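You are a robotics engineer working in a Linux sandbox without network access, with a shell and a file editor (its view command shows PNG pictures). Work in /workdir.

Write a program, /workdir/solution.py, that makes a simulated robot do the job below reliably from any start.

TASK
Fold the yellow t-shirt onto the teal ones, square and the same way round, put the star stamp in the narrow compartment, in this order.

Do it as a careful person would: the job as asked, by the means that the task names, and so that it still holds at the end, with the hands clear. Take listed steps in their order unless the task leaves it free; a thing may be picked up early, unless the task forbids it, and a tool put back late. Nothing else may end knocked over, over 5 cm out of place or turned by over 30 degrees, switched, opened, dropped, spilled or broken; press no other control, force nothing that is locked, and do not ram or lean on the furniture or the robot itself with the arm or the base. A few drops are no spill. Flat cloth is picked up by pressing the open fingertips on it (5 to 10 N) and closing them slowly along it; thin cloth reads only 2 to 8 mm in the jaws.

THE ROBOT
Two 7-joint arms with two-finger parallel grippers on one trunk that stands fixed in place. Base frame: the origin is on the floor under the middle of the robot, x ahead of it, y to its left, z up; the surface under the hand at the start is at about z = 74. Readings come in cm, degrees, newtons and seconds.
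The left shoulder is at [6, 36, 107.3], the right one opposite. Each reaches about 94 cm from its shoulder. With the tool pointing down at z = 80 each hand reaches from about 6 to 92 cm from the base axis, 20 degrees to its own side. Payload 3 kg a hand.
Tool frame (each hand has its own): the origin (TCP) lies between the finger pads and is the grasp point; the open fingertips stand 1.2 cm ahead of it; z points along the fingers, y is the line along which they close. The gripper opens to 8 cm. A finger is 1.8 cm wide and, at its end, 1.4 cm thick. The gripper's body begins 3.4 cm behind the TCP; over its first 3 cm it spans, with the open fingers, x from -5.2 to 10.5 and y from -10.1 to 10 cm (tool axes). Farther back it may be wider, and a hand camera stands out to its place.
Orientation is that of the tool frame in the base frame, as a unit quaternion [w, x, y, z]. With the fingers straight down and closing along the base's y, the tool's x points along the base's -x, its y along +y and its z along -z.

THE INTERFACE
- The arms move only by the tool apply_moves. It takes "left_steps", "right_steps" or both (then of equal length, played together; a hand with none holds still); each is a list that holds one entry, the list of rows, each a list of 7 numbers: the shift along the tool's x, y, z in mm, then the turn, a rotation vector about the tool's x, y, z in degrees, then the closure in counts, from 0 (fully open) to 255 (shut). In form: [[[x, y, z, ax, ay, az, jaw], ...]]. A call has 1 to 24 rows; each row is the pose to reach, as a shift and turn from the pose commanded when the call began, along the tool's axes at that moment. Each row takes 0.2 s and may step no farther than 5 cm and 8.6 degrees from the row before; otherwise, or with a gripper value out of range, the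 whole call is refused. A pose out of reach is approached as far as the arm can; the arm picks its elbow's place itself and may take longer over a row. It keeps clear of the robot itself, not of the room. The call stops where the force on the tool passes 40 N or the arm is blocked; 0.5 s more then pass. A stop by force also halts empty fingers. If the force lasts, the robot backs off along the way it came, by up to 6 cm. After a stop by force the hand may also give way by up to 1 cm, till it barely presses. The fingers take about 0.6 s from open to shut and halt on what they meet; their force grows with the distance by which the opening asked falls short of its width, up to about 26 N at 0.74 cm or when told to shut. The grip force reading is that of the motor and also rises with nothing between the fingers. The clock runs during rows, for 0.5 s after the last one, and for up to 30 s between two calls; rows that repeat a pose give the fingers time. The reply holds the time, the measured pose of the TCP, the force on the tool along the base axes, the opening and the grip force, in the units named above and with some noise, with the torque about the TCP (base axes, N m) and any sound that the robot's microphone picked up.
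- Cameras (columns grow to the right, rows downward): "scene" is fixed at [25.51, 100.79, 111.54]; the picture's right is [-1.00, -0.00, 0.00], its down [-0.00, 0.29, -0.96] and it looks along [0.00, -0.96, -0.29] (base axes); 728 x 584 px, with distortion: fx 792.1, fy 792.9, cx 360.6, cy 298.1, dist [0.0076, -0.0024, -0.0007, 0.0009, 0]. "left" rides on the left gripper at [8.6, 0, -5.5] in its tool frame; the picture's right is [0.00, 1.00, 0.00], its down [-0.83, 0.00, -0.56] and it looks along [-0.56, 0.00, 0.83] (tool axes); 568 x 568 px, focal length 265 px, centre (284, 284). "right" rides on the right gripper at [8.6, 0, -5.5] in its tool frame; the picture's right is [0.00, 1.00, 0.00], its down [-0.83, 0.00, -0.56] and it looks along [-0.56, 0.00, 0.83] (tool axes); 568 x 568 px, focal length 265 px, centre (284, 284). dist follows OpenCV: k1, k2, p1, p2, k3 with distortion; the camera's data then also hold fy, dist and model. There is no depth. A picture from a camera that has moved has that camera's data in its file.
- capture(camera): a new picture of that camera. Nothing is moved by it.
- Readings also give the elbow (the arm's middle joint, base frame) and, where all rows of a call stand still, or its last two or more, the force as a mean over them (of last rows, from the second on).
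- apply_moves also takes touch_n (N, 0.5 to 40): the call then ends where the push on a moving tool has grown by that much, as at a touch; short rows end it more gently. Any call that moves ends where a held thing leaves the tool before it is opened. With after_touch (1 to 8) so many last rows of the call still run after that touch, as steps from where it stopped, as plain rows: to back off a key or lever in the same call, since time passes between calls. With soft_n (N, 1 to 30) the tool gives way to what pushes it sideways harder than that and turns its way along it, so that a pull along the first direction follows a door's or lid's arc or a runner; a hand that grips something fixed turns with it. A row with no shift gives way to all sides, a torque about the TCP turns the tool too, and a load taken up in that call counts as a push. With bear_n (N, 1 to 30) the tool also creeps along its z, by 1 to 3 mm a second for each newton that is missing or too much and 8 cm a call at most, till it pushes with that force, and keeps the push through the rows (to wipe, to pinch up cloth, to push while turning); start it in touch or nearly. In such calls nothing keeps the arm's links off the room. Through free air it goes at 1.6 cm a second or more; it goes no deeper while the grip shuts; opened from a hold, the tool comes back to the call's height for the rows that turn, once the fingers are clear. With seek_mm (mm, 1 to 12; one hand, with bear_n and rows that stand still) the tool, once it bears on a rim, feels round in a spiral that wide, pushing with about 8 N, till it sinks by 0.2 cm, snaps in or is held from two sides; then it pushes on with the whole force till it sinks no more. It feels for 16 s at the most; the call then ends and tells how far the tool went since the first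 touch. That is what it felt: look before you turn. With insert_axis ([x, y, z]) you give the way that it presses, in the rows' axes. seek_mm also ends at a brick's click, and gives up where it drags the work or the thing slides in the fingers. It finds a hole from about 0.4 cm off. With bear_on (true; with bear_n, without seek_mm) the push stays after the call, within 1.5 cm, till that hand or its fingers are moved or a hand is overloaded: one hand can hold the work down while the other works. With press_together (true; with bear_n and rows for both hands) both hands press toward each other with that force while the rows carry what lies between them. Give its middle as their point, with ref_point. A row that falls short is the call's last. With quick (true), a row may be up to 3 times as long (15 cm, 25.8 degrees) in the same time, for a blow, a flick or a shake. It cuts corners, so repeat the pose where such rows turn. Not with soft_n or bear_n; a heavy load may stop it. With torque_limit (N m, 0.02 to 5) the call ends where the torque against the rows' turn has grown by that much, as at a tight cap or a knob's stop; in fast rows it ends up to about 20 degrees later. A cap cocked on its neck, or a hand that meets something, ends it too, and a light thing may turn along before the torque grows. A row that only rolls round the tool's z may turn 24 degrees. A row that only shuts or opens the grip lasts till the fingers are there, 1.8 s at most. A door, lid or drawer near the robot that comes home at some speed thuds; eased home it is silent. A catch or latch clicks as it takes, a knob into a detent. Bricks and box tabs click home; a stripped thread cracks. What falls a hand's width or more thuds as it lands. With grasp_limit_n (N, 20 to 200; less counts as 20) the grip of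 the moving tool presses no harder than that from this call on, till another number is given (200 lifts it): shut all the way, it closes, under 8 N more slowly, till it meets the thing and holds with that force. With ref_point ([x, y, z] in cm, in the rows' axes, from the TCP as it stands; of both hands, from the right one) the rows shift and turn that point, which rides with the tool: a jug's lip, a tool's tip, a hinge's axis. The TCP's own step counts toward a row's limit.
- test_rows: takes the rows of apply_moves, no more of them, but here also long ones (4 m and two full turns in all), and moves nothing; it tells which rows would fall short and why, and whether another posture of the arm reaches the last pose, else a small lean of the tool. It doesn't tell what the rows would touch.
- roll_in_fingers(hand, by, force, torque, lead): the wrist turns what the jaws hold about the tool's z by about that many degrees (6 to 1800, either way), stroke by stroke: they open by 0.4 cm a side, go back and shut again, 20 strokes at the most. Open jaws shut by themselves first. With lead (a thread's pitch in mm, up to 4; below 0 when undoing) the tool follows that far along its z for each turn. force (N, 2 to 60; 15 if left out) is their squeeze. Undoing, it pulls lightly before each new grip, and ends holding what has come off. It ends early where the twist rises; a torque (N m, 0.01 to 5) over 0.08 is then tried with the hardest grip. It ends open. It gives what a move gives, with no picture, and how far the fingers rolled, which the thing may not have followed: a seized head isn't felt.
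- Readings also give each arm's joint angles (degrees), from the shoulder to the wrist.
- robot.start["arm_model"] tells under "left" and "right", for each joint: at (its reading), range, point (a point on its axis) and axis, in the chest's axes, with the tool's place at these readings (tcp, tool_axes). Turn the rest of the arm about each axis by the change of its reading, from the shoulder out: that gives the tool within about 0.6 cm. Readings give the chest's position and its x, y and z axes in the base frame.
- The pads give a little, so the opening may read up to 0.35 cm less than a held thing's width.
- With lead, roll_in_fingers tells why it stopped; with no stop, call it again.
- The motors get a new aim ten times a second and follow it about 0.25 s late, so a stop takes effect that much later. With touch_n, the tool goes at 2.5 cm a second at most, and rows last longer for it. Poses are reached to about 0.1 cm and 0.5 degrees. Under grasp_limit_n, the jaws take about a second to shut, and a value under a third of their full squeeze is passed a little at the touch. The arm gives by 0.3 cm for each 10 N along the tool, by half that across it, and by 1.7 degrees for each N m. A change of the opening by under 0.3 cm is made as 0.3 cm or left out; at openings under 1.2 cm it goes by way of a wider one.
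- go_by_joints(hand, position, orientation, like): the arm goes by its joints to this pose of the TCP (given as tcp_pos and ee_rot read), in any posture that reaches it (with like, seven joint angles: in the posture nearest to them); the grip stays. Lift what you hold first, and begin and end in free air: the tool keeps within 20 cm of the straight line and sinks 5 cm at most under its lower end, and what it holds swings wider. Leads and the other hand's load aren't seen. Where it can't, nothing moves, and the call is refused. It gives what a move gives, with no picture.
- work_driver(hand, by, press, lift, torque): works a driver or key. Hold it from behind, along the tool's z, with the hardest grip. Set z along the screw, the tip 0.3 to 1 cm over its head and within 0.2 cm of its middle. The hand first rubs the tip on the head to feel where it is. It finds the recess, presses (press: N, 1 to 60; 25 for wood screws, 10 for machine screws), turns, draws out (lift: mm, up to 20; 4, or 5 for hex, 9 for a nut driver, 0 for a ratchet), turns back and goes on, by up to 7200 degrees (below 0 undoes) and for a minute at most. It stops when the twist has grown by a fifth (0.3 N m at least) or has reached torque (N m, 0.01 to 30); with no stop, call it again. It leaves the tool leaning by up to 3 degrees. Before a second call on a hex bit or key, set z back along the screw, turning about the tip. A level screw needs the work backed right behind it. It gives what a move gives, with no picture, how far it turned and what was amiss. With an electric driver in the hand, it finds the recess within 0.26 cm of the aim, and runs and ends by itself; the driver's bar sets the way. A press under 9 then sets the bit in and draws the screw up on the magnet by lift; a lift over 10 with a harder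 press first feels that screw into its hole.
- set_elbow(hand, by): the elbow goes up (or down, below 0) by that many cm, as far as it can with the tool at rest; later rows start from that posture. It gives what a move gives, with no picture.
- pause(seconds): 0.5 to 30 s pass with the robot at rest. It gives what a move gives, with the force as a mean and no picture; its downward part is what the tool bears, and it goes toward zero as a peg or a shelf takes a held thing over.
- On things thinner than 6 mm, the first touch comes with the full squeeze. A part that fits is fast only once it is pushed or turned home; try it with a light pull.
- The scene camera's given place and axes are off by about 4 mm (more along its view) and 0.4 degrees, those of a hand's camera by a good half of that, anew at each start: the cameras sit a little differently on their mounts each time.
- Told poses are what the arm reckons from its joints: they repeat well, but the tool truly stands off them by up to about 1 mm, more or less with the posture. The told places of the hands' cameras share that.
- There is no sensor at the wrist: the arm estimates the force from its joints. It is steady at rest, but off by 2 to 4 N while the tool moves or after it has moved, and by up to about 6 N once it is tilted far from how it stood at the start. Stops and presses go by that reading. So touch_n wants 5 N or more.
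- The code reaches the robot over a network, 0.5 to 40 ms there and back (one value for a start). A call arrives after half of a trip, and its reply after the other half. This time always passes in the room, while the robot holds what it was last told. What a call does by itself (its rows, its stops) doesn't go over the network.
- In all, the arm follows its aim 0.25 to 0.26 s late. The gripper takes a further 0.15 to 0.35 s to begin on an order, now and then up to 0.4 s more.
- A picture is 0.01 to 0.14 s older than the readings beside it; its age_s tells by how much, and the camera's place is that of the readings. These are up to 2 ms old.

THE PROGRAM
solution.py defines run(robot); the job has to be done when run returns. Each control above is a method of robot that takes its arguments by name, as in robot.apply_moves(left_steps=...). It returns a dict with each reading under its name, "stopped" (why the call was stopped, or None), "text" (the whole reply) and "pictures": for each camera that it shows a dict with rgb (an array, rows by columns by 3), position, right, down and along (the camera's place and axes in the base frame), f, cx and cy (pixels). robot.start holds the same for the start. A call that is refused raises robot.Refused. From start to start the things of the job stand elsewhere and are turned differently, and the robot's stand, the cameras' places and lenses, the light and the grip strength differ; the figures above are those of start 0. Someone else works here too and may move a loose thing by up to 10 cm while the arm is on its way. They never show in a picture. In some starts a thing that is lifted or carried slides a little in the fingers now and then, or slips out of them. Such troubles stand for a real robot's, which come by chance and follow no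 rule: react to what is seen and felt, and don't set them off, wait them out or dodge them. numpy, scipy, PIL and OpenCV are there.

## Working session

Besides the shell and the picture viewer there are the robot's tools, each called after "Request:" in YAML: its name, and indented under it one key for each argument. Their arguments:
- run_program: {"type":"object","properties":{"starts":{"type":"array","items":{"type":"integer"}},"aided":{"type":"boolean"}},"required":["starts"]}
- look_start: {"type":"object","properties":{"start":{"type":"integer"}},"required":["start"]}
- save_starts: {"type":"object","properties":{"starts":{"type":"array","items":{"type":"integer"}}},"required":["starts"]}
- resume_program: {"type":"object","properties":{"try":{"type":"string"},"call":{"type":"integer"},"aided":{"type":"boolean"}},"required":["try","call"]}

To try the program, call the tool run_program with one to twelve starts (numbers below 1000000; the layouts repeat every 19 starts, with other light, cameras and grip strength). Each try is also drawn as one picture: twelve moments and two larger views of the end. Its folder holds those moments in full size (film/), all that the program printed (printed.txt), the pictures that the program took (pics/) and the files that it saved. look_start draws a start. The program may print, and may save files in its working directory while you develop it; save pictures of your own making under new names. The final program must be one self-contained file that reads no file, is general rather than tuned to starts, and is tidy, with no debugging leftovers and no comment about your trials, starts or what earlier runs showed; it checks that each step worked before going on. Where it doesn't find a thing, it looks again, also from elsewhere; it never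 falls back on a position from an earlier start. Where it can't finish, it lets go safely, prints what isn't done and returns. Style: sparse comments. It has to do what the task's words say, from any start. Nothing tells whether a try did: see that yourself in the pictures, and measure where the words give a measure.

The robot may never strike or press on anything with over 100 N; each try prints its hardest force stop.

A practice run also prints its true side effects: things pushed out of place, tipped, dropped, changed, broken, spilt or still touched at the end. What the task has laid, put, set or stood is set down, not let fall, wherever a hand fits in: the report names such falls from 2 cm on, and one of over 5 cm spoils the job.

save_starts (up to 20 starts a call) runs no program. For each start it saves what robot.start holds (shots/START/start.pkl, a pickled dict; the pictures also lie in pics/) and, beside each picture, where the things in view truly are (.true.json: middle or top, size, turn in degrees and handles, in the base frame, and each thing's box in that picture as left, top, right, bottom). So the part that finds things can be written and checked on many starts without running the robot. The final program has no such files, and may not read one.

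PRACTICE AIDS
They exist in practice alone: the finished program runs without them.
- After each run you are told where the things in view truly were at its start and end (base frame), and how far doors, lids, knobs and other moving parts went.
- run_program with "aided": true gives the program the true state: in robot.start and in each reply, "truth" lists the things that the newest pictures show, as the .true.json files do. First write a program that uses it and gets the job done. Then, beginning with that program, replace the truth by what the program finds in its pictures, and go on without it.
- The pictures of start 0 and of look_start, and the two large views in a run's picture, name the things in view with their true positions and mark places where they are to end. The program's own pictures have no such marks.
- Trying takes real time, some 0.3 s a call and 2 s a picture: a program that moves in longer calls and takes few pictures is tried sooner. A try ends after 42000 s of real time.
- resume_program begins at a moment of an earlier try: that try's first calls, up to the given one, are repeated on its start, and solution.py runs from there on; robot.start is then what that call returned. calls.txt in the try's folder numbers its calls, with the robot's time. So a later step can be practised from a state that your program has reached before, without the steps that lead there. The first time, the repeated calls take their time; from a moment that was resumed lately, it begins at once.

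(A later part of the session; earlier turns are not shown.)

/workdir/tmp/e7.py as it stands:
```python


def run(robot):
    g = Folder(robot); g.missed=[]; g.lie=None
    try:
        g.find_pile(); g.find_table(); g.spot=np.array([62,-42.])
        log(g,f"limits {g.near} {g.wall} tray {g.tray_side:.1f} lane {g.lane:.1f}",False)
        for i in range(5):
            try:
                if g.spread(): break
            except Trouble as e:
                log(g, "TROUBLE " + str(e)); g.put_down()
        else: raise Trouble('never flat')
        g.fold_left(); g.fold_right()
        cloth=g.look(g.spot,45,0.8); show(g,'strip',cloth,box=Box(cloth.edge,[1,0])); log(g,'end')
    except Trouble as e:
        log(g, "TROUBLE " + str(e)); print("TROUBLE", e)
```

```bash
cd /workdir && cat build.sh && wc -l src/*.py tmp/e7.py && cat src/base.py
```

```text
#!/bin/bash
# dev build: ./build.sh main.py
cd /workdir; cat $(for m in base see shape act fold job; do [ -f src/$m.py ] && echo src/$m.py; done) src/dbg.py $1 > solution.py; python3 -m py_compile solution.py
  190 src/act.py
  199 src/base.py
   49 src/dbg.py
  156 src/fold.py
  276 src/see.py
  102 src/shape.py
   17 tmp/e7.py
  989 total
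"""Spread and fold the yellow t-shirt, lay it on the teal pile, then put the stamp in the narrow compartment."""
import math
from collections import namedtuple

import cv2
import numpy as np
from scipy import ndimage, optimize
from scipy.spatial.transform import Rotation as Rot

HANDS = ("left", "right")
OTHER = {"left": "right", "right": "left"}
SIDE = {"left": 1.0, "right": -1.0}
UP = np.array([0.0, 0.0, 1.0])
TOOL_LENGTH, WRIST_OFFSET, ARM_FOLDED, ARM_SPAN = 20.7, 8.8, 24.0, 69.8
TIP = 1.4
HAND_BOX = np.array([[x, y, z] for x in (-5.2, 10.5) for y in (-10.1, 10.1) for z in (-3.4, -9.0)])

# yaw: where the hand's camera looks, in degrees; tilt: how far and which way the fingers lean from straight down
Pose = namedtuple("Pose", "p yaw tilt gap", defaults=(None,) * 4)


class Trouble(Exception):
    """A step did not work and has to be tried anew."""


def unit(v):
    v = np.asarray(v, float)
    return v / (np.linalg.norm(v) + 1e-12)


def heading(deg):
    return np.array([math.cos(math.radians(deg)), math.sin(math.radians(deg))])


def bearing(v):
    return math.degrees(math.atan2(v[1], v[0]))


def wrap(deg):
    return (deg + 180.0) % 360.0 - 180.0


def left_of(v):
    return np.array([-v[1], v[0]])


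def at(xy, z):
    return np.array([xy[0], xy[1], z], float)


def tool_axes(yaw, tilt):
    lean = Rot.from_rotvec([tilt[1], -tilt[0], 0.0], degrees=True)
    return (lean * Rot.from_euler("z", yaw, degrees=True)).as_matrix() @ np.diag([-1.0, 1.0, -1.0])


def angle_between(a, b):
    return math.degrees(math.acos(np.clip((np.trace(a.T @ b) - 1) / 2, -1, 1)))


class Arms:
    """Moves both hands through poses given in the base frame."""

    def __init__(self, robot):
        self.robot = robot
        self.state = dict(robot.start)
        chest = np.array(robot.start["chest position"], float)
        self.shoulder = {h: chest + robot.start["arm_model"][h]["point"][0] for h in HANDS}
        self.aim_gap = {h: self.gap(h) for h in HANDS}
        self.turn = {h: 0.0 for h in HANDS}

    def note(self, reply):
        self.state.update(reply)
        return reply

    def pos(self, h):
        return np.array(self.state[h + "_tcp_pos"], float)

    def axes(self, h):
        w, x, y, z = self.state[h + "_ee_rot"]
        return Rot.from_quat([x, y, z, w]).as_matrix()

    def gap(self, h):
        return self.state[h + "_finger_gap"]

    def pose(self, h):
        axes = self.axes(h)
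        tilt = unit(axes[:2, 2]) * math.degrees(math.acos(np.clip(-axes[2, 2], -1, 1)))
        flat = axes.T @ tool_axes(0.0, tilt)
        yaw = math.degrees(math.atan2(flat[1, 0], flat[0, 0]))
        return Pose(self.pos(h), self.turn[h] + wrap(yaw - self.turn[h]), tilt, self.aim_gap[h])

    def azimuth(self, h, p):
        return bearing(np.asarray(p)[:2] - self.shoulder[h][:2])

    def stretch(self, h, p, tilt):
        """How far the wrist is from the shoulder in this pose."""
        size = np.linalg.norm(tilt)
        z = at(unit(tilt) * math.sin(math.radians(size)), -math.cos(math.radians(size)))
        v = p - TOOL_LENGTH * z - self.shoulder[h]
        along = v @ z
        return math.hypot(along, np.linalg.norm(v - along * z) - WRIST_OFFSET)

    def reaches(self, h, p, tilt):
        return ARM_FOLDED <= self.stretch(h, p, tilt) <= ARM_SPAN

    def lean_to_reach(self, h, p, tilt):
        way = heading(self.azimuth(h, p)) * (1 if self.stretch(h, p, tilt) > ARM_FOLDED else -1)
        for extra in np.arange(0.0, 62.0, 0.5):
            if self.reaches(h, p, tilt + extra * way):
                break
        return tilt + extra * way

    def wrist_allows(self, h, p, yaw):
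        return -195 <= SIDE[h] * (yaw - self.azimuth(h, p)) <= 108

    def move(self, step=4.6, hold=0, ease=False, **kw):
        """Go through each hand's poses (fields left out stay as they are); other arguments go to apply_moves."""
        ways = {h: kw.pop(h) for h in HANDS if h in kw}
        ways = {h: w if isinstance(w, list) else [w] for h, w in ways.items()}
        legs = max(len(w) for w in ways.values())
        dense = {h: self._trace(h, w + [Pose()] * (legs - len(w))) for h, w in ways.items()}
        cost = np.max([[max(np.linalg.norm(b[0].p - a[0].p) / step, angle_between(a[1], b[1]) / 7.0, 1e-4)
                        for a, b in zip(d, d[1:])] for d in dense.values()], axis=0)
        run = np.r_[0.0, np.cumsum(cost)]
        if ease:
            pace = np.clip(np.sqrt(np.minimum(run + 0.25, run[-1] - run + 0.08)[1:] / 2.5), 0.1, 1.0)
            run = np.r_[0.0, np.cumsum(cost / pace)]
        stops = [0, len(cost)] if ease else range(0, len(cost) + 1, len(cost) // legs)
        marks = []
        for a, b in zip(stops, stops[1:]):
            n = max(1, math.ceil(run[b] - run[a] - 0.02))
            marks += list(np.interp(np.linspace(run[a], run[b], n + 1)[1:], run, np.arange(len(run))))
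        marks += marks[-1:] * hold
        rows = {h: [self._between(d, m) for m in marks] for h, d in dense.items()}
        size = math.ceil(len(marks) / math.ceil(len(marks) / 24))
        for i in range(0, len(marks), size):
            stopped = self._play({h: r[i:i + size] for h, r in rows.items()}, kw)
            if stopped:
                log(self, "STOP " + stopped[:110], False)  #DBG
                return stopped
        return None

    def go(self, **kw):
        stopped = self.move(**kw)
        if stopped:
            raise Trouble(stopped)

    def _trace(self, h, way):
        a = self.pose(h)
        poses = [a]
        for goal in way:
            b = Pose(*(old if new is None else np.asarray(new, float) for old, new in zip(a, goal)))
            for k in np.linspace(0, 1, 21)[1:]:
                p, yaw, tilt, gap = (u + (v - u) * k for u, v in zip(a, b))
                poses.append(Pose(p, yaw, self.lean_to_reach(h, p, tilt), gap))
            a = b
        return [(q, tool_axes(q.yaw, q.tilt)) for q in poses]

    @staticmethod
    def _between(dense, mark):
        i = min(int(mark), len(dense) - 2)
        return Pose(*(u + (v - u) * (mark - i) for u, v in zip(dense[i][0], dense[i + 1][0])))

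    def _play(self, rows, options):
        steps = {}
        for h, poses in rows.items():
            p0, back = self.pos(h), self.axes(h).T
            steps[h + "_steps"] = [[[*(back @ (q.p - p0) * 10).tolist(),
                                     *Rot.from_matrix(back @ tool_axes(q.yaw, q.tilt)).as_rotvec(degrees=True).tolist(),
                                     round(255 * (1 - float(np.clip(q.gap, 0, 8)) / 8))] for q in poses]]
        reply = self.note(self.robot.apply_moves(**steps, **options))
        for h, poses in rows.items():
            self.turn[h] = float(poses[len(poses) // 2].yaw)
            self.turn[h] = self.pose(h).yaw
            self.aim_gap[h] = float(poses[-1].gap)
        short = [h for h, poses in rows.items() if np.linalg.norm(self.pos(h) - poses[-1].p) > 1.5
                 or angle_between(self.axes(h), tool_axes(poses[-1].yaw, poses[-1].tilt)) > 10]
        if short and not reply["stopped"]: log(self, f"SHORT {short} {[rows[h][-1].p.round() for h in short]} " + " | ".join(l for l in reply["text"].splitlines() if "row" in l)[:600], False)  #DBG
        return reply["stopped"] or (f"the {short[0]} arm fell short" if short else None)

    def upright(self, hands=HANDS):
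        """Bring an arm whose elbow has swung aside back into its plain posture."""
        for h in hands:
            joints, pose = self.state[h + "_joint angles"], self.pose(h)
            if abs(joints[2]) > 30:
                out = SIDE[h] * self.azimuth(h, pose.p)
                like = [-out, 0, 0, joints[3], 0, 60, SIDE[h] * pose.yaw - out]
                try:
                    self.note(self.robot.go_by_joints(hand=h, position=pose.p.tolist(), orientation=self.state[h + "_ee_rot"], like=like))
                except self.robot.Refused:
                    self.note(self.robot.set_elbow(hand=h, by=25))
                log(self, f"upright {h} {joints} -> {self.state[h + '_joint angles']}", False)  #DBG

    def wait(self, seconds):
        self.note(self.robot.pause(seconds=seconds))

    def picture(self, camera):
        pic = self.note(self.robot.capture(camera=camera))["pictures"][camera]
        return {k: np.asarray(v) for k, v in pic.items()}
```

```bash
cd /workdir && cat src/see.py src/shape.py
```

```text
CELL = 0.2
MAP_X, MAP_Y = (12.0, 112.0), (-88.0, 80.0)


def project(pic, points):
    d = np.asarray(points, float) - pic["position"]
    z = np.maximum(d @ pic["along"], 1e-3)
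    return np.stack([pic["cx"] + pic["f"] * (d @ pic["right"]) / z, pic["cy"] + pic["f"] * (d @ pic["down"]) / z], -1)


def ray(pic, uv):
    uv = np.asarray(uv, float)
    return (pic["along"] + (uv[..., :1] - pic["cx"]) / pic["f"] * pic["right"]
            + (uv[..., 1:] - pic["cy"]) / pic["f"] * pic["down"])


def on_plane(pic, uv, z):
    d = ray(pic, uv)
    return pic["position"] + d * (z - pic["position"][2]) / d[..., 2:]


def sample(image, uv, outside=0):
    """Values of a one-channel image at (column, row) places."""
    uv = np.asarray(uv, float)
    return ndimage.map_coordinates(image, [uv[..., 1], uv[..., 0]], order=1, cval=outside)


def chroma(rgb, blur=0.8):
    """Log ratios red/green and green/blue, which shadows hardly change."""
    im = np.log(cv2.GaussianBlur(rgb.astype(np.float32), (0, 0), blur) + 6)
    return im[..., 0] - im[..., 1], im[..., 1] - im[..., 2]


def yellowness(rgb):
    rg, gb = chroma(rgb)
    return gb - 1.5 * np.maximum(rg, 0.08)


def unhidden(pic):
    """The part of a hand camera's picture that the open hand leaves free."""
    h, w = pic["rgb"].shape[:2]
    free = np.array([[0, 0], [1, 0], [1, .76], [.79, .6], [.65, .6], [.65, .76], [.73, .83],
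                     [.27, .83], [.35, .76], [.35, .6], [.21, .6], [0, .76]]) * [w, h]
    return cv2.fillPoly(np.zeros((h, w), np.uint8), [free.astype(np.int32)], 1)


def disc(radius):
    return cv2.getStructuringElement(cv2.MORPH_ELLIPSE, (2 * int(round(radius)) + 1,) * 2)


def largest(mask):
    n, labels, stats, _ = cv2.connectedComponentsWithStats(mask.astype(np.uint8))
    if n < 2:
        return np.zeros(mask.shape, np.uint8)
    return (labels == 1 + np.argmax(stats[1:, cv2.CC_STAT_AREA])).astype(np.uint8)


def yellow_mask(rgb, valid):
    """The largest yellow patch, cut halfway between its own colour and that of its surroundings."""
    y = yellowness(rgb)
    valid = valid > 0
    lit = valid & (rgb.max(-1) > 25)
    if lit.sum() < 500:
        return np.zeros(y.shape, np.uint8)
    top = np.percentile(y[lit], 99.6)
    seed = largest(cv2.morphologyEx(((y > max(top - 0.2, 0.22)) & lit).astype(np.uint8), cv2.MORPH_OPEN, disc(2)))
    if seed.sum() < 150:
        return np.zeros(y.shape, np.uint8)
    inside = np.median(y[seed > 0])
    ring = (cv2.dilate(seed, disc(25)) > 0) & valid & (y < inside - 0.2)
    outside = np.median(y[ring]) if ring.sum() > 50 else inside - 0.4
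    mask = ((y > outside + 0.45 * (inside - outside)) & valid).astype(np.uint8)
    mask = cv2.morphologyEx(cv2.morphologyEx(mask, cv2.MORPH_CLOSE, disc(2)), cv2.MORPH_OPEN, disc(1))
    return ndimage.binary_fill_holes(largest(mask)).astype(np.uint8)


def to_map(xy):
    xy = np.asarray(xy, float)
    return np.stack([(MAP_Y[1] - xy[..., 1]) / CELL, (MAP_X[1] - xy[..., 0]) / CELL], -1)


def from_map(uv):
    uv = np.asarray(uv, float)
    return np.stack([MAP_X[1] - uv[..., 1] * CELL, MAP_Y[1] - uv[..., 0] * CELL], -1)


def plan_view(pic, z):
    """The picture as seen from straight above on the level z (up is away from the robot), and where it is known."""
    cols, rows = np.meshgrid(np.arange(round((MAP_Y[1] - MAP_Y[0]) / CELL)), np.arange(round((MAP_X[1] - MAP_X[0]) / CELL)))
    xy = from_map(np.stack([cols, rows], -1))
    uv = project(pic, np.dstack([xy, np.full(cols.shape, z)])).astype(np.float32)
    return (cv2.remap(pic["rgb"], uv[..., 0], uv[..., 1], cv2.INTER_LINEAR, borderMode=cv2.BORDER_REPLICATE),
            cv2.remap(unhidden(pic), uv[..., 0], uv[..., 1], cv2.INTER_NEAREST))


def outline_of(points, spacing=0.25):
    """Evenly spaced points round a polygon, anticlockwise."""
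    if np.sum(points[:, 0] * np.roll(points[:, 1], -1) - points[:, 1] * np.roll(points[:, 0], -1)) < 0:
        points = points[::-1]
    points = np.vstack([points, points[:1]])
    run = np.r_[0, np.cumsum(np.linalg.norm(np.diff(points, axis=0), axis=1))]
    even = np.arange(0, run[-1], spacing)
    return np.stack([np.interp(even, run, points[:, k]) for k in (0, 1)], -1)


def outline(mask):
    contour = max(cv2.findContours(mask, cv2.RETR_EXTERNAL, cv2.CHAIN_APPROX_NONE)[0], key=len)[:, 0]
    return outline_of(ndimage.gaussian_filter1d(from_map(contour), 1.2, axis=0, mode="wrap"))


Corner = namedtuple("Corner", "p inward angle")


def corners(points, arm=10, blunt=135):
    """The outward corners of an outline."""
    back, ahead = np.roll(points, arm, 0) - points, np.roll(points, -arm, 0) - points
    angle = np.degrees(np.arctan2(ahead[:, 0] * back[:, 1] - ahead[:, 1] * back[:, 0], np.sum(ahead * back, 1))) % 360
    sharp = (angle == ndimage.minimum_filter1d(angle, arm + 1, mode="wrap")) & (angle < blunt)
    return [Corner(points[i], unit(unit(back[i]) + unit(ahead[i])), angle[i]) for i in np.flatnonzero(sharp)]


class Cloth:
    """The yellow shirt as one picture shows it, lying on the level z."""

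    def __init__(self, pic, z):
        self.pic = pic
        self.rgb, self.known = plan_view(pic, z)
        self.mask = yellow_mask(self.rgb, self.known)
        self.area = self.mask.sum() * CELL ** 2
        self.found = self.area > 60
        if self.found:
            self.edge = outline(self.mask)
            self.centre = from_map(np.argwhere(self.mask).mean(0)[::-1])
            self.corners = corners(self.edge)
            self.whole = (cv2.dilate(self.mask, disc(2)) > self.known).sum() < 30
            self.depth = (cv2.distanceTransform(self.mask, cv2.DIST_L2, 5)
                          - cv2.distanceTransform(1 - self.mask, cv2.DIST_L2, 5)) * CELL

    def inside(self, xy):
        """How far points lie inside the outline (below 0: outside)."""
        return sample(self.depth, to_map(np.atleast_2d(xy)), -20.0)


class Box:
    """The rectangle that an outline keeps to, with its first axis near `way`."""

    def __init__(self, edge, way):
        centre, size, turn = cv2.minAreaRect(edge.astype(np.float32))
        quarters = round((bearing(way) - turn) / 90)
        guess = [*centre, turn + 90 * quarters, *(size[::-1] if quarters % 2 else size)]
        fit = optimize.least_squares(lambda v: self.set(v).outside(edge), guess, loss="soft_l1", f_scale=0.2)
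        self.set(fit.x)
        self.bulge, self.dent = self.outside(edge).max(), -self.outside(edge).min()
        self.own = self.local(edge)

    def set(self, values):
        self.centre, self.turn, self.size = np.array(values[:2]), wrap(values[2]), np.array(values[3:])
        self.axes = np.array([heading(self.turn), heading(self.turn + 90)])
        return self

    def local(self, xy):
        return (xy - self.centre) @ self.axes.T

    def place(self, own):
        return self.centre + np.asarray(own, float) @ self.axes

    def outside(self, xy):
        return np.max(np.abs(self.local(xy)) - self.size / 2, axis=-1)

    def end(self, sign, band=6.5):
        """How far the outline reaches along the first axis, near its middle."""
        return sign * np.max(sign * self.own[np.abs(self.own[:, 1]) < band, 0])


def patches(mask, least):
    """The middles and areas of the patches of a mask, largest first."""
    _, _, stats, middles = cv2.connectedComponentsWithStats(mask.astype(np.uint8))
    order = 1 + np.argsort(-stats[1:, cv2.CC_STAT_AREA])
    return [(middles[i], stats[i, cv2.CC_STAT_AREA]) for i in order if stats[i, cv2.CC_STAT_AREA] >= least]


def teal_mask(rgb, valid):
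    rg, _ = chroma(rgb)
    seed = largest(cv2.morphologyEx(((rg < -0.3) & (valid > 0)).astype(np.uint8), cv2.MORPH_OPEN, disc(3)))
    if seed.sum() < 300:
        return np.zeros(rg.shape, np.uint8)
    mask = (rg < (np.median(rg[seed > 0]) + 0.15) / 2) & (valid > 0)
    return ndimage.binary_fill_holes(largest(cv2.morphologyEx(mask.astype(np.uint8), cv2.MORPH_OPEN, disc(1)))).astype(np.uint8)


def stars(rgb, mask):
    """The red and the blue patches printed on a shirt."""
    rg, gb = chroma(rgb)
    inner = cv2.erode(mask, disc(3)) > 0
    if not inner.any():
        return [], []
    red = inner & (rg > max(np.median(rg[inner]), 0) + 0.4)
    blue = inner & (gb < min(np.median(gb[inner]), 0) - 0.3)
    return patches(red, 25), patches(blue, 40)


def meeting_point(pics, places):
    """The point nearest to the lines of sight through these places."""
    planes = [np.eye(3) - np.outer(*[unit(ray(pic, uv))] * 2) for pic, uv in zip(pics, places)]
    return np.linalg.solve(sum(planes), sum(m @ pic["position"] for m, pic in zip(planes, pics)))


def find_pile(pics):
    """The top teal shirt as a box that points to its collar, and its height, from two pictures."""
    marks = [stars(pic["rgb"], teal_mask(pic["rgb"], unhidden(pic))) for pic in pics]
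    if not all(len(red) >= 2 and blue for red, blue in marks):
        return None
    middle = meeting_point(pics, [blue[0][0] for _, blue in marks])
    rgb, known = plan_view(pics[-1], middle[2] - 0.5)
    mask = teal_mask(rgb, known)
    if not mask.any() or (cv2.dilate(mask, disc(2)) > known).any():
        return None
    below = on_plane(pics[-1], [spot for spot, _ in marks[-1][0][:2]], middle[2]).mean(0)
    pile = Box(outline(mask), middle - below)
    pile.top = middle[2]
    return pile


def table_limits(pic, z):
    """x of the table's near edge and y of its right edge, where the wood ends; None for one that is not in view."""
    rgb, known = plan_view(pic, z)
    rg, gb = chroma(rgb, 1.5)
    warm = np.where((known > 0) & (cv2.dilate(yellow_mask(rgb, known), disc(5)) == 0), rg + gb, np.nan)

    def end_of_wood(strip):
        profile = np.array([np.nanmedian(line) if np.isfinite(line).sum() > 30 else np.nan for line in strip])
        drop = np.nan_to_num(np.array([profile[i - 12:i - 2].mean() - profile[i + 2:i + 12].mean()
                                       for i in range(12, len(profile) - 12)]))
        i = int(np.argmax(drop))
        steep = np.nan_to_num(profile[i + 4:i + 19] - profile[i + 6:i + 21])
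        return i + 5 + int(np.argmax(steep)) if drop[i] > 0.12 else None

    (c0, r0), (c1, r1) = to_map([[55, -10], [14, -50]]).astype(int)
    row = end_of_wood(warm[r0:r1, c0:c1])
    near = None if row is None else float(from_map([0, r0 + row])[0])
    (c0, r0), (c1, r1) = to_map([[90, -45], [42, -87]]).astype(int)
    col = end_of_wood(warm[r0:r1, c0:c1].T)
    return near, None if col is None else float(from_map([c0 + col, 0])[1])


def lowest_point(pics, top):
    """The lowest tip of the shirt that hangs from `top`, carved out of its silhouettes."""
    span = np.arange(-15, 15.1, 0.4)
    heights = np.arange(top[2] - 62, top[2] - 6, 0.4)
    grid = np.stack(np.meshgrid(top[0] + span, top[1] + span, heights, indexing="ij"), -1)
    miss, seen = np.zeros(grid.shape[:3]), np.zeros(grid.shape[:3])
    for pic in pics:
        free = unhidden(pic)
        mask = yellow_mask(pic["rgb"], np.ones_like(free))
        if not mask.any():
            continue
        uv = project(pic, grid)
        visible = sample(np.maximum(free, mask).astype(np.float32), uv) > 0.5
        away = sample(cv2.distanceTransform(1 - mask, cv2.DIST_L2, 5), uv) * ((grid - pic["position"]) @ pic["along"]) / pic["f"]
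        miss = np.maximum(miss, np.where(visible, away, 0))
        seen += visible
    solid = largest_volume((miss < 0.2) & (seen >= 2))
    if solid is None:
        return None
    floor = np.flatnonzero(solid.any((0, 1)))[0]
    slab = solid[:, :, floor:floor + 4]
    labels, _ = ndimage.label(slab, np.ones((3, 3, 3)))
    tip = np.bincount(labels[:, :, 0][slab[:, :, 0]]).argmax()
    return at(grid[:, :, floor:floor + 4][labels == tip].mean(0), heights[floor])


def largest_volume(solid):
    labels, n = ndimage.label(solid, np.ones((3, 3, 3)))
    return labels == 1 + np.bincount(labels[solid])[1:].argmax() if n else None


# Half the outline of a t-shirt as (along, across), from the middle of the hem to the back of the neck.
HALF_SHIRT = np.array([[0, 0], [0, 15.3], [24.6, 15.6], [24.8, 19.8], [33.3, 24.6], [38, 15], [43, 4.8], [42, 0]])
HEM, SLEEVE, NECK = HALF_SHIRT[1], HALF_SHIRT[4], HALF_SHIRT[6]
KEY_POINTS = [point * [1, side] for point in (HEM, SLEEVE) for side in (1, -1)]
BEND = 1.0


class Pattern:
    """The flat shirt's outline, its corners and the distance from it."""

    def __init__(self, half):
        mask = np.zeros((700, 800), np.uint8)
        self.polygon = np.vstack([half, half[-2:0:-1] * [1, -1]])
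        cv2.fillPoly(mask, [np.round(self.pixel(self.polygon)).astype(np.int32)], 1)
        self.depth = (cv2.distanceTransform(mask, cv2.DIST_L2, 5) - cv2.distanceTransform(1 - mask, cv2.DIST_L2, 5)) / 10
        ends = zip(self.polygon, np.roll(self.polygon, -1, 0))
        self.edge = np.vstack([np.linspace(a, b, max(1, round(np.linalg.norm(b - a) / 1.2)), endpoint=False) for a, b in ends])
        self.corners = corners(outline_of(self.polygon[::-1]))

    @staticmethod
    def pixel(points):
        return points[..., ::-1] * 10 + [400, 130]

    def inside(self, points):
        pixel = self.pixel(points)
        held = np.clip(pixel, 0, [799, 699])
        return sample(self.depth, held) - np.linalg.norm(pixel - held, axis=-1) / 10


PATTERN = Pattern(HALF_SHIRT)


class Lie:
    """How the shirt lies: the middle of its hem, its heading, and one straight crease beyond which it is turned over."""

    def __init__(self, cloth, values):
        self.values = np.asarray(values, float)
        self.origin, self.axes = self.values[:2], np.array([heading(values[2]), heading(values[2] + 90)])
        self.normal, self.offset = heading(values[3]), values[4] + heading(values[3]) @ cloth.centre
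        self.cloth = cloth

    def beyond(self, xy):
        return xy @ self.normal - self.offset

    def mirrored(self, xy):
        return xy - (2 * self.beyond(xy) + BEND)[..., None] * self.normal

    def place(self, points):
        """Where points of the pattern lie."""
        xy = self.origin + np.asarray(points, float) @ self.axes
        return np.where((self.beyond(xy) > -BEND / 2)[..., None], self.mirrored(xy), xy)

    def layers(self, xy):
        """How far places lie inside the part before the crease and inside the part beyond it."""
        return [PATTERN.inside((q - self.origin) @ self.axes.T) for q in (xy, self.mirrored(xy))]

    def misfit(self):
        edge = self.cloth.edge[::4]
        return np.r_[np.minimum(np.maximum(*self.layers(edge)), -self.beyond(edge)),
                     np.minimum(self.cloth.inside(self.place(PATTERN.edge)), 0)]

    @property
    def error(self):
        return float(np.sqrt(np.mean(np.minimum(self.misfit() ** 2, 16))))

    @property
    def turned_over(self):
        """How far the body of the shirt reaches beyond the crease."""
        body = PATTERN.polygon[np.abs(PATTERN.polygon[:, 1]) < HEM[1] + 1]
        return float(np.max(self.beyond(self.origin + body @ self.axes)))

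    @property
    def is_flat(self):
        return self.error < 1.0 and self.turned_over < 1.0

    def other_way(self):
        """The same lie, with the part beyond the crease taken as the one that stayed."""
        x, y, turn, normal, offset = self.values
        return Lie(self.cloth, [*self.mirrored(self.origin), wrap(2 * normal + 180 - turn), normal, offset])


def fit_lie(cloth):
    """The lie that explains the outline best."""
    hull = cv2.approxPolyDP(cv2.convexHull(cloth.edge.astype(np.float32)), 0.8, True)[:, 0]
    creases = [(0.0, 100.0)]
    for a, b in sorted(zip(hull, np.roll(hull, -1, 0)), key=lambda e: -np.linalg.norm(e[1] - e[0]))[:5]:
        normal = unit(left_of(b - a))
        normal *= np.sign(normal @ (a - cloth.centre))
        creases.append((bearing(normal), normal @ (a - cloth.centre)))
    guesses = []
    for seen in cloth.corners:
        for own in PATTERN.corners:
            turn = bearing(seen.inward) - bearing(own.inward)
            origin = seen.p - own.p @ [heading(turn), heading(turn + 90)]
            guesses += [Lie(cloth, [*origin, turn, *crease]) for crease in creases]
    fits = [optimize.least_squares(lambda v: Lie(cloth, v).misfit(), guess.values, loss="soft_l1", f_scale=0.5,
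                                   x_scale=[1, 1, 3, 3, 1], diff_step=1e-3, max_nfev=25).x
            for guess in sorted(guesses, key=lambda lie: lie.error)[:14]]
    best = min((Lie(cloth, v) for v in fits), key=lambda lie: lie.error, default=None)
    return best.other_way() if best and best.beyond(best.origin + NECK[0] / 2 * best.axes[0]) > 0 else best
```

```bash
cd /workdir && cat src/act.py
```

```text
class Bench(Arms):
    """The hands at the table: looking, pinching, hanging and laying cloth."""

    def __init__(self, robot):
        super().__init__(robot)
        self.table = 74.0
        self.near = self.wall = self.pile = None

    def parked(self, h):
        return Pose([38, 28 if h == "left" else -40, self.table + 36], 0, [0, 0], 8)

    def view_pose(self, target, height, back=0.0):
        """The camera this high over the table, with the target in the middle of the free part of its picture."""
        eye = np.array([np.clip(target[0] - back, 34, 70 - 0.35 * height), max(target[1], (self.wall or -60) + 16)])
        tilt = np.array([math.degrees(math.atan2(target[0] - eye[0], height)) - 18, 0.0])
        return Pose(at(eye, self.table + height) - tool_axes(0, tilt) @ [8.6, 0, -5.5], 0, tilt, 8)

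    def raised(self, h, height):
        p = self.pos(h)
        return Pose(at(p, max(p[2], self.table + height)))

    def view(self, h, target, height, back=0.0):
        """A picture from above, with the other hand out of the way."""
        self.go(**{h: [self.raised(h, 14), self.view_pose(target, height, back)],
                   OTHER[h]: [self.raised(OTHER[h], 14), self.parked(OTHER[h])]})
        self.upright()
        return self.picture(h)

    def look(self, target, height=54, level=0.4):
        """Find the shirt, first at the target and then all over the table."""
        places = [([55, -35], 58), ([55, 20], 58), ([85, -25], 50), ([85, 25], 50)]
        for _ in range(7):
            cloth = Cloth(self.view("right" if target[1] < 4 else "left", target, height), self.table + level)
            if cloth.found and cloth.whole:
                return cloth
            if cloth.found:
                target, height = cloth.centre, min(height + 8, 60)
            elif places:
                target, height = places.pop(0)
        if not cloth.found:
            raise Trouble("the yellow shirt is not in view")
        return cloth

    def find_table(self):
        for target, height, back in (([44, -42], 44, 6), ([38, -45], 36, 0), ([55, -45], 56, 15)):
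            near, wall = table_limits(self.view("right", target, height, back), self.table)
            self.near, self.wall = self.near or near, self.wall or wall
            if self.near and self.wall:
                return
        raise Trouble("the table's edges are not in view")

    def find_pile(self):
        targets = [[55, 22], [60, 45], [60, 0], [75, 22]]
        for target in targets if self.pile is None else [self.pile.centre] + targets:
            first = self.view("left", np.add(target, [0, 9]), 44, 10)
            teal = teal_mask(first["rgb"], unhidden(first))
            if teal.any():
                middle = on_plane(first, np.argwhere(teal).mean(0)[::-1], self.table + 4)
                pile = find_pile([first, self.view("left", middle, 34)])
                if pile is not None and 0 < pile.top - self.table < 20:
                    self.pile = pile
                    log(self, f"pile {pile.centre.round(2)} {pile.turn:.1f} {pile.size.round(2)} ends {pile.end(-1):.2f} {pile.end(1):.2f} top {pile.top:.2f}", False)  #DBG
                    return
        raise Trouble("the teal shirts are not in view")

    @property
    def tray_side(self):
        """y of the tray's corner that is farthest to the right."""
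        length, width = self.pile.size / 2
        return min(self.pile.place([[-length - 8.5, -width - 2.3], [length + 2.5, -width - 2.3]])[:, 1])

    @property
    def lane(self):
        """y of the middle of the free stretch between the tray and the wall."""
        return float(np.clip(self.tray_side - 27, self.wall + 38, -12))

    def clear_of_room(self, pose, floor):
        axes = tool_axes(pose.yaw, pose.tilt)
        body = pose.p + HAND_BOX @ axes.T
        wrist = pose.p - TOOL_LENGTH * axes[:, 2]
        return min(body[:, 1].min(), wrist[1] - 8) > self.wall + 1.5 and body[:, 2].min() > floor + 1.0

    def pinch_poses(self, h, p, across):
        """Every pose in which this hand can close along `across` at p, with its fingertips nearly level."""
        poses = []
        for yaw in bearing(across) + np.arange(-450, 451, 180):
            if self.wrist_allows(h, p, yaw):
                out = heading(self.azimuth(h, p)) * (1 if self.stretch(h, p, np.zeros(2)) > ARM_FOLDED else -1)
                ahead, aside = (way * np.sign(way @ out) for way in (heading(yaw), heading(yaw + 90)))
                leans = sorted(((a, b) for a in range(32) for b in (0, 3, 6)), key=lambda lean: lean[0] + 5 * lean[1])
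                tries = (Pose(p, yaw, a * ahead + b * aside) for a, b in leans)
                poses.append(next((q for q in tries if self.reaches(h, p, q.tilt) and self.clear_of_room(q, p[2] - TIP)), None))
        return [q for q in poses if q]

    def pinch_pose(self, h, xy, across, prefer=0.0, slack=0, level=0.0):
        if xy[0] < self.near + 1:
            return None
        for turn in sorted(range(-slack, slack + 1, 15), key=abs):
            poses = self.pinch_poses(h, at(xy, self.table + level + TIP), heading(bearing(across) + turn))
            if poses:
                return min(poses, key=lambda q: abs(q.yaw - prefer) + 3 * np.linalg.norm(q.tilt))
        return None

    def pinch(self, poses, width=4.0, above=1.6, still=None):
        """Press the open fingertips on the cloth and shut them; the finger on the side `still` keeps its place."""
        self.go(**{h: [self.raised(h, 10), q._replace(p=q.p + 9 * UP, gap=width), Pose(q.p + above * UP)] for h, q in poses.items()})
        for h, q in poses.items():
            self.move(**{h: Pose(q.p - 1.2 * UP)}, touch_n=6)
            log(self, f"touch {h} z={self.pos(h)[2]:.2f} f={self.state[h + '_force'][2]}", False)  #DBG
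        ways = {}
        for h in poses:
            line = self.axes(h)[:2, 1]
            shift = np.zeros(2) if still is None else line * np.sign(line @ still) * width / 2
            ways[h] = [Pose(self.pos(h) + at(k * shift, -0.22), gap=(1 - k) * width) for k in np.linspace(0, 1, 2 if still is None else 6)]
        self.move(**ways, hold=2)
        log(self, "pinched")  #DBG
        self.check_holds(poses, "the pinch caught no cloth")

    def holds(self, h):
        return self.aim_gap[h] == 0 and self.gap(h) > 0.05

    def check_holds(self, hands, trouble="the shirt slipped from the fingers"):
        if not all(self.holds(h) for h in hands):
            raise Trouble(trouble)

    def wipe_off(self, hands, way, width=3.0):
        """Open the fingers and draw them off over the edge that they held, which lays it flat."""
        path = ((0, 0, 0.8), (0.4, 0, 1.6), (1.2, 0, width), (2.2, 0, width), (3.2, 0.4, width), (3.8, 2, width), (3.8, 9, width))
        self.go(**{h: [Pose(self.pos(h) + at(way * s, z), gap=gap) for s, z, gap in path] for h in hands})

    def put_down(self):
        """Lay what hangs from the hands on the table and let go of it."""
        holder = next((h for h in HANDS[::-1] if self.holds(h) and self.pos(h)[2] > self.table + 14), None)
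        for h in HANDS:
            if h != holder:
                self.move(**{h: Pose(gap=max(self.aim_gap[h], 4))}, hold=2)
                self.move(**{h: [self.raised(h, 14), self.parked(h)] if holder else self.raised(h, 14)})
        if holder:
            x, y = max(self.near + 12, 44), max(self.lane, -18) if holder == "left" else self.lane
            self.move(**{holder: [self.raised(holder, 45), Pose([x + 18, y, self.table + 56], -60 * SIDE[holder], [0, 0]),
                                  Pose([x + 16, y, self.table + 30]), Pose([x, y, self.table + 6])]})
            self.move(**{holder: Pose(gap=5)}, hold=2)
            self.move(**{holder: self.raised(holder, 16)})
        self.upright()

    def level_pose(self, target, distance, yaw, tilt, rise=0.0):
        """The left hand pointing at the target from the side."""
        return Pose(at(target[:2] - distance * heading(yaw), target[2] + rise), yaw, tilt * heading(yaw), 8)

    def take_lowest(self):
        """Let the shirt hang from the right hand and take its lowest tip with the left; gives the length between them."""
        top = np.array([max(self.near + 15, 50), max(self.lane, -22), self.table + 85])
        views = [self.level_pose(top - 46 * UP, 21, yaw, 58) for yaw in (-124, -56)]
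        self.go(right=[self.raised("right", 30), Pose(top - 8 * UP, 45, [0, 0])],
                left=[self.raised("left", 30), views[0]._replace(p=views[0].p + [-6, 10, 0], tilt=views[0].tilt / 2)], ease=True)
        self.go(right=Pose(top), left=views[0], hold=4)
        for depth in (1.3, 2.2, 3.0):
            self.check_holds(["right"])
            pics = [self.picture("left")]
            self.go(left=[self.level_pose(top - 46 * UP, 23, -90, 58), views[1]])
            tip = lowest_point(pics + [self.picture("left")], self.pos("right"))
            if tip is None or tip[2] < self.table + 24:
                raise Trouble("the hanging shirt has no tip to take")
            log(self, f"tip {tip.round(1)}")  #DBG
            below, grip = (self.level_pose(tip, -0.3, -95, 112, rise) for rise in (-6, depth))
            self.go(left=[self.level_pose(tip, 16, -95, 100, -5), below._replace(gap=6.5)])
            self.go(left=[grip._replace(gap=6.5), Pose(), Pose(gap=0)], step=2.5, hold=3)
            log(self, "took")  #DBG
            if self.holds("left"):
                return np.linalg.norm(self.pos("left") - self.pos("right"))
            self.go(left=[Pose(gap=8), below, self.level_pose(tip, 16, -95, 100, -5), views[0]], hold=3)
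        raise Trouble("the hanging tip was missed")

    def side_by_side(self, span, x, height, yaws):
        return {h: Pose([x, self.lane + SIDE[h] * span / 2, self.table + height], yaws[h], [0, 0]) for h in HANDS}

    def lay(self, span, drop, yaws):
        """Lay the shirt that hangs from both hands on the table, drawing it toward the robot."""
        end = max(self.near + 4.5, 38)
        reach = self.shoulder["left"][0] + math.sqrt(90.5 ** 2 - (self.lane + span / 2 - self.shoulder["left"][1]) ** 2)
        far = min(end + drop + 6, reach)
        self.go(**self.side_by_side(span, far, drop + 4, yaws), ease=True, hold=2)
        log(self, "hangs")  #DBG
        self.check_holds(HANDS)
        path = [self.side_by_side(span, x, z, yaws) for x, z in ((far - 1, drop - 1), (far - 8, drop - 8), (end + 7, 7.5), (end + 2.5, 3.5), (end, 2.0))]
        self.go(**{h: [q[h] for q in path] for h in HANDS}, step=3.5)
        log(self, "laid")  #DBG
        self.wipe_off(HANDS, heading(180))
```

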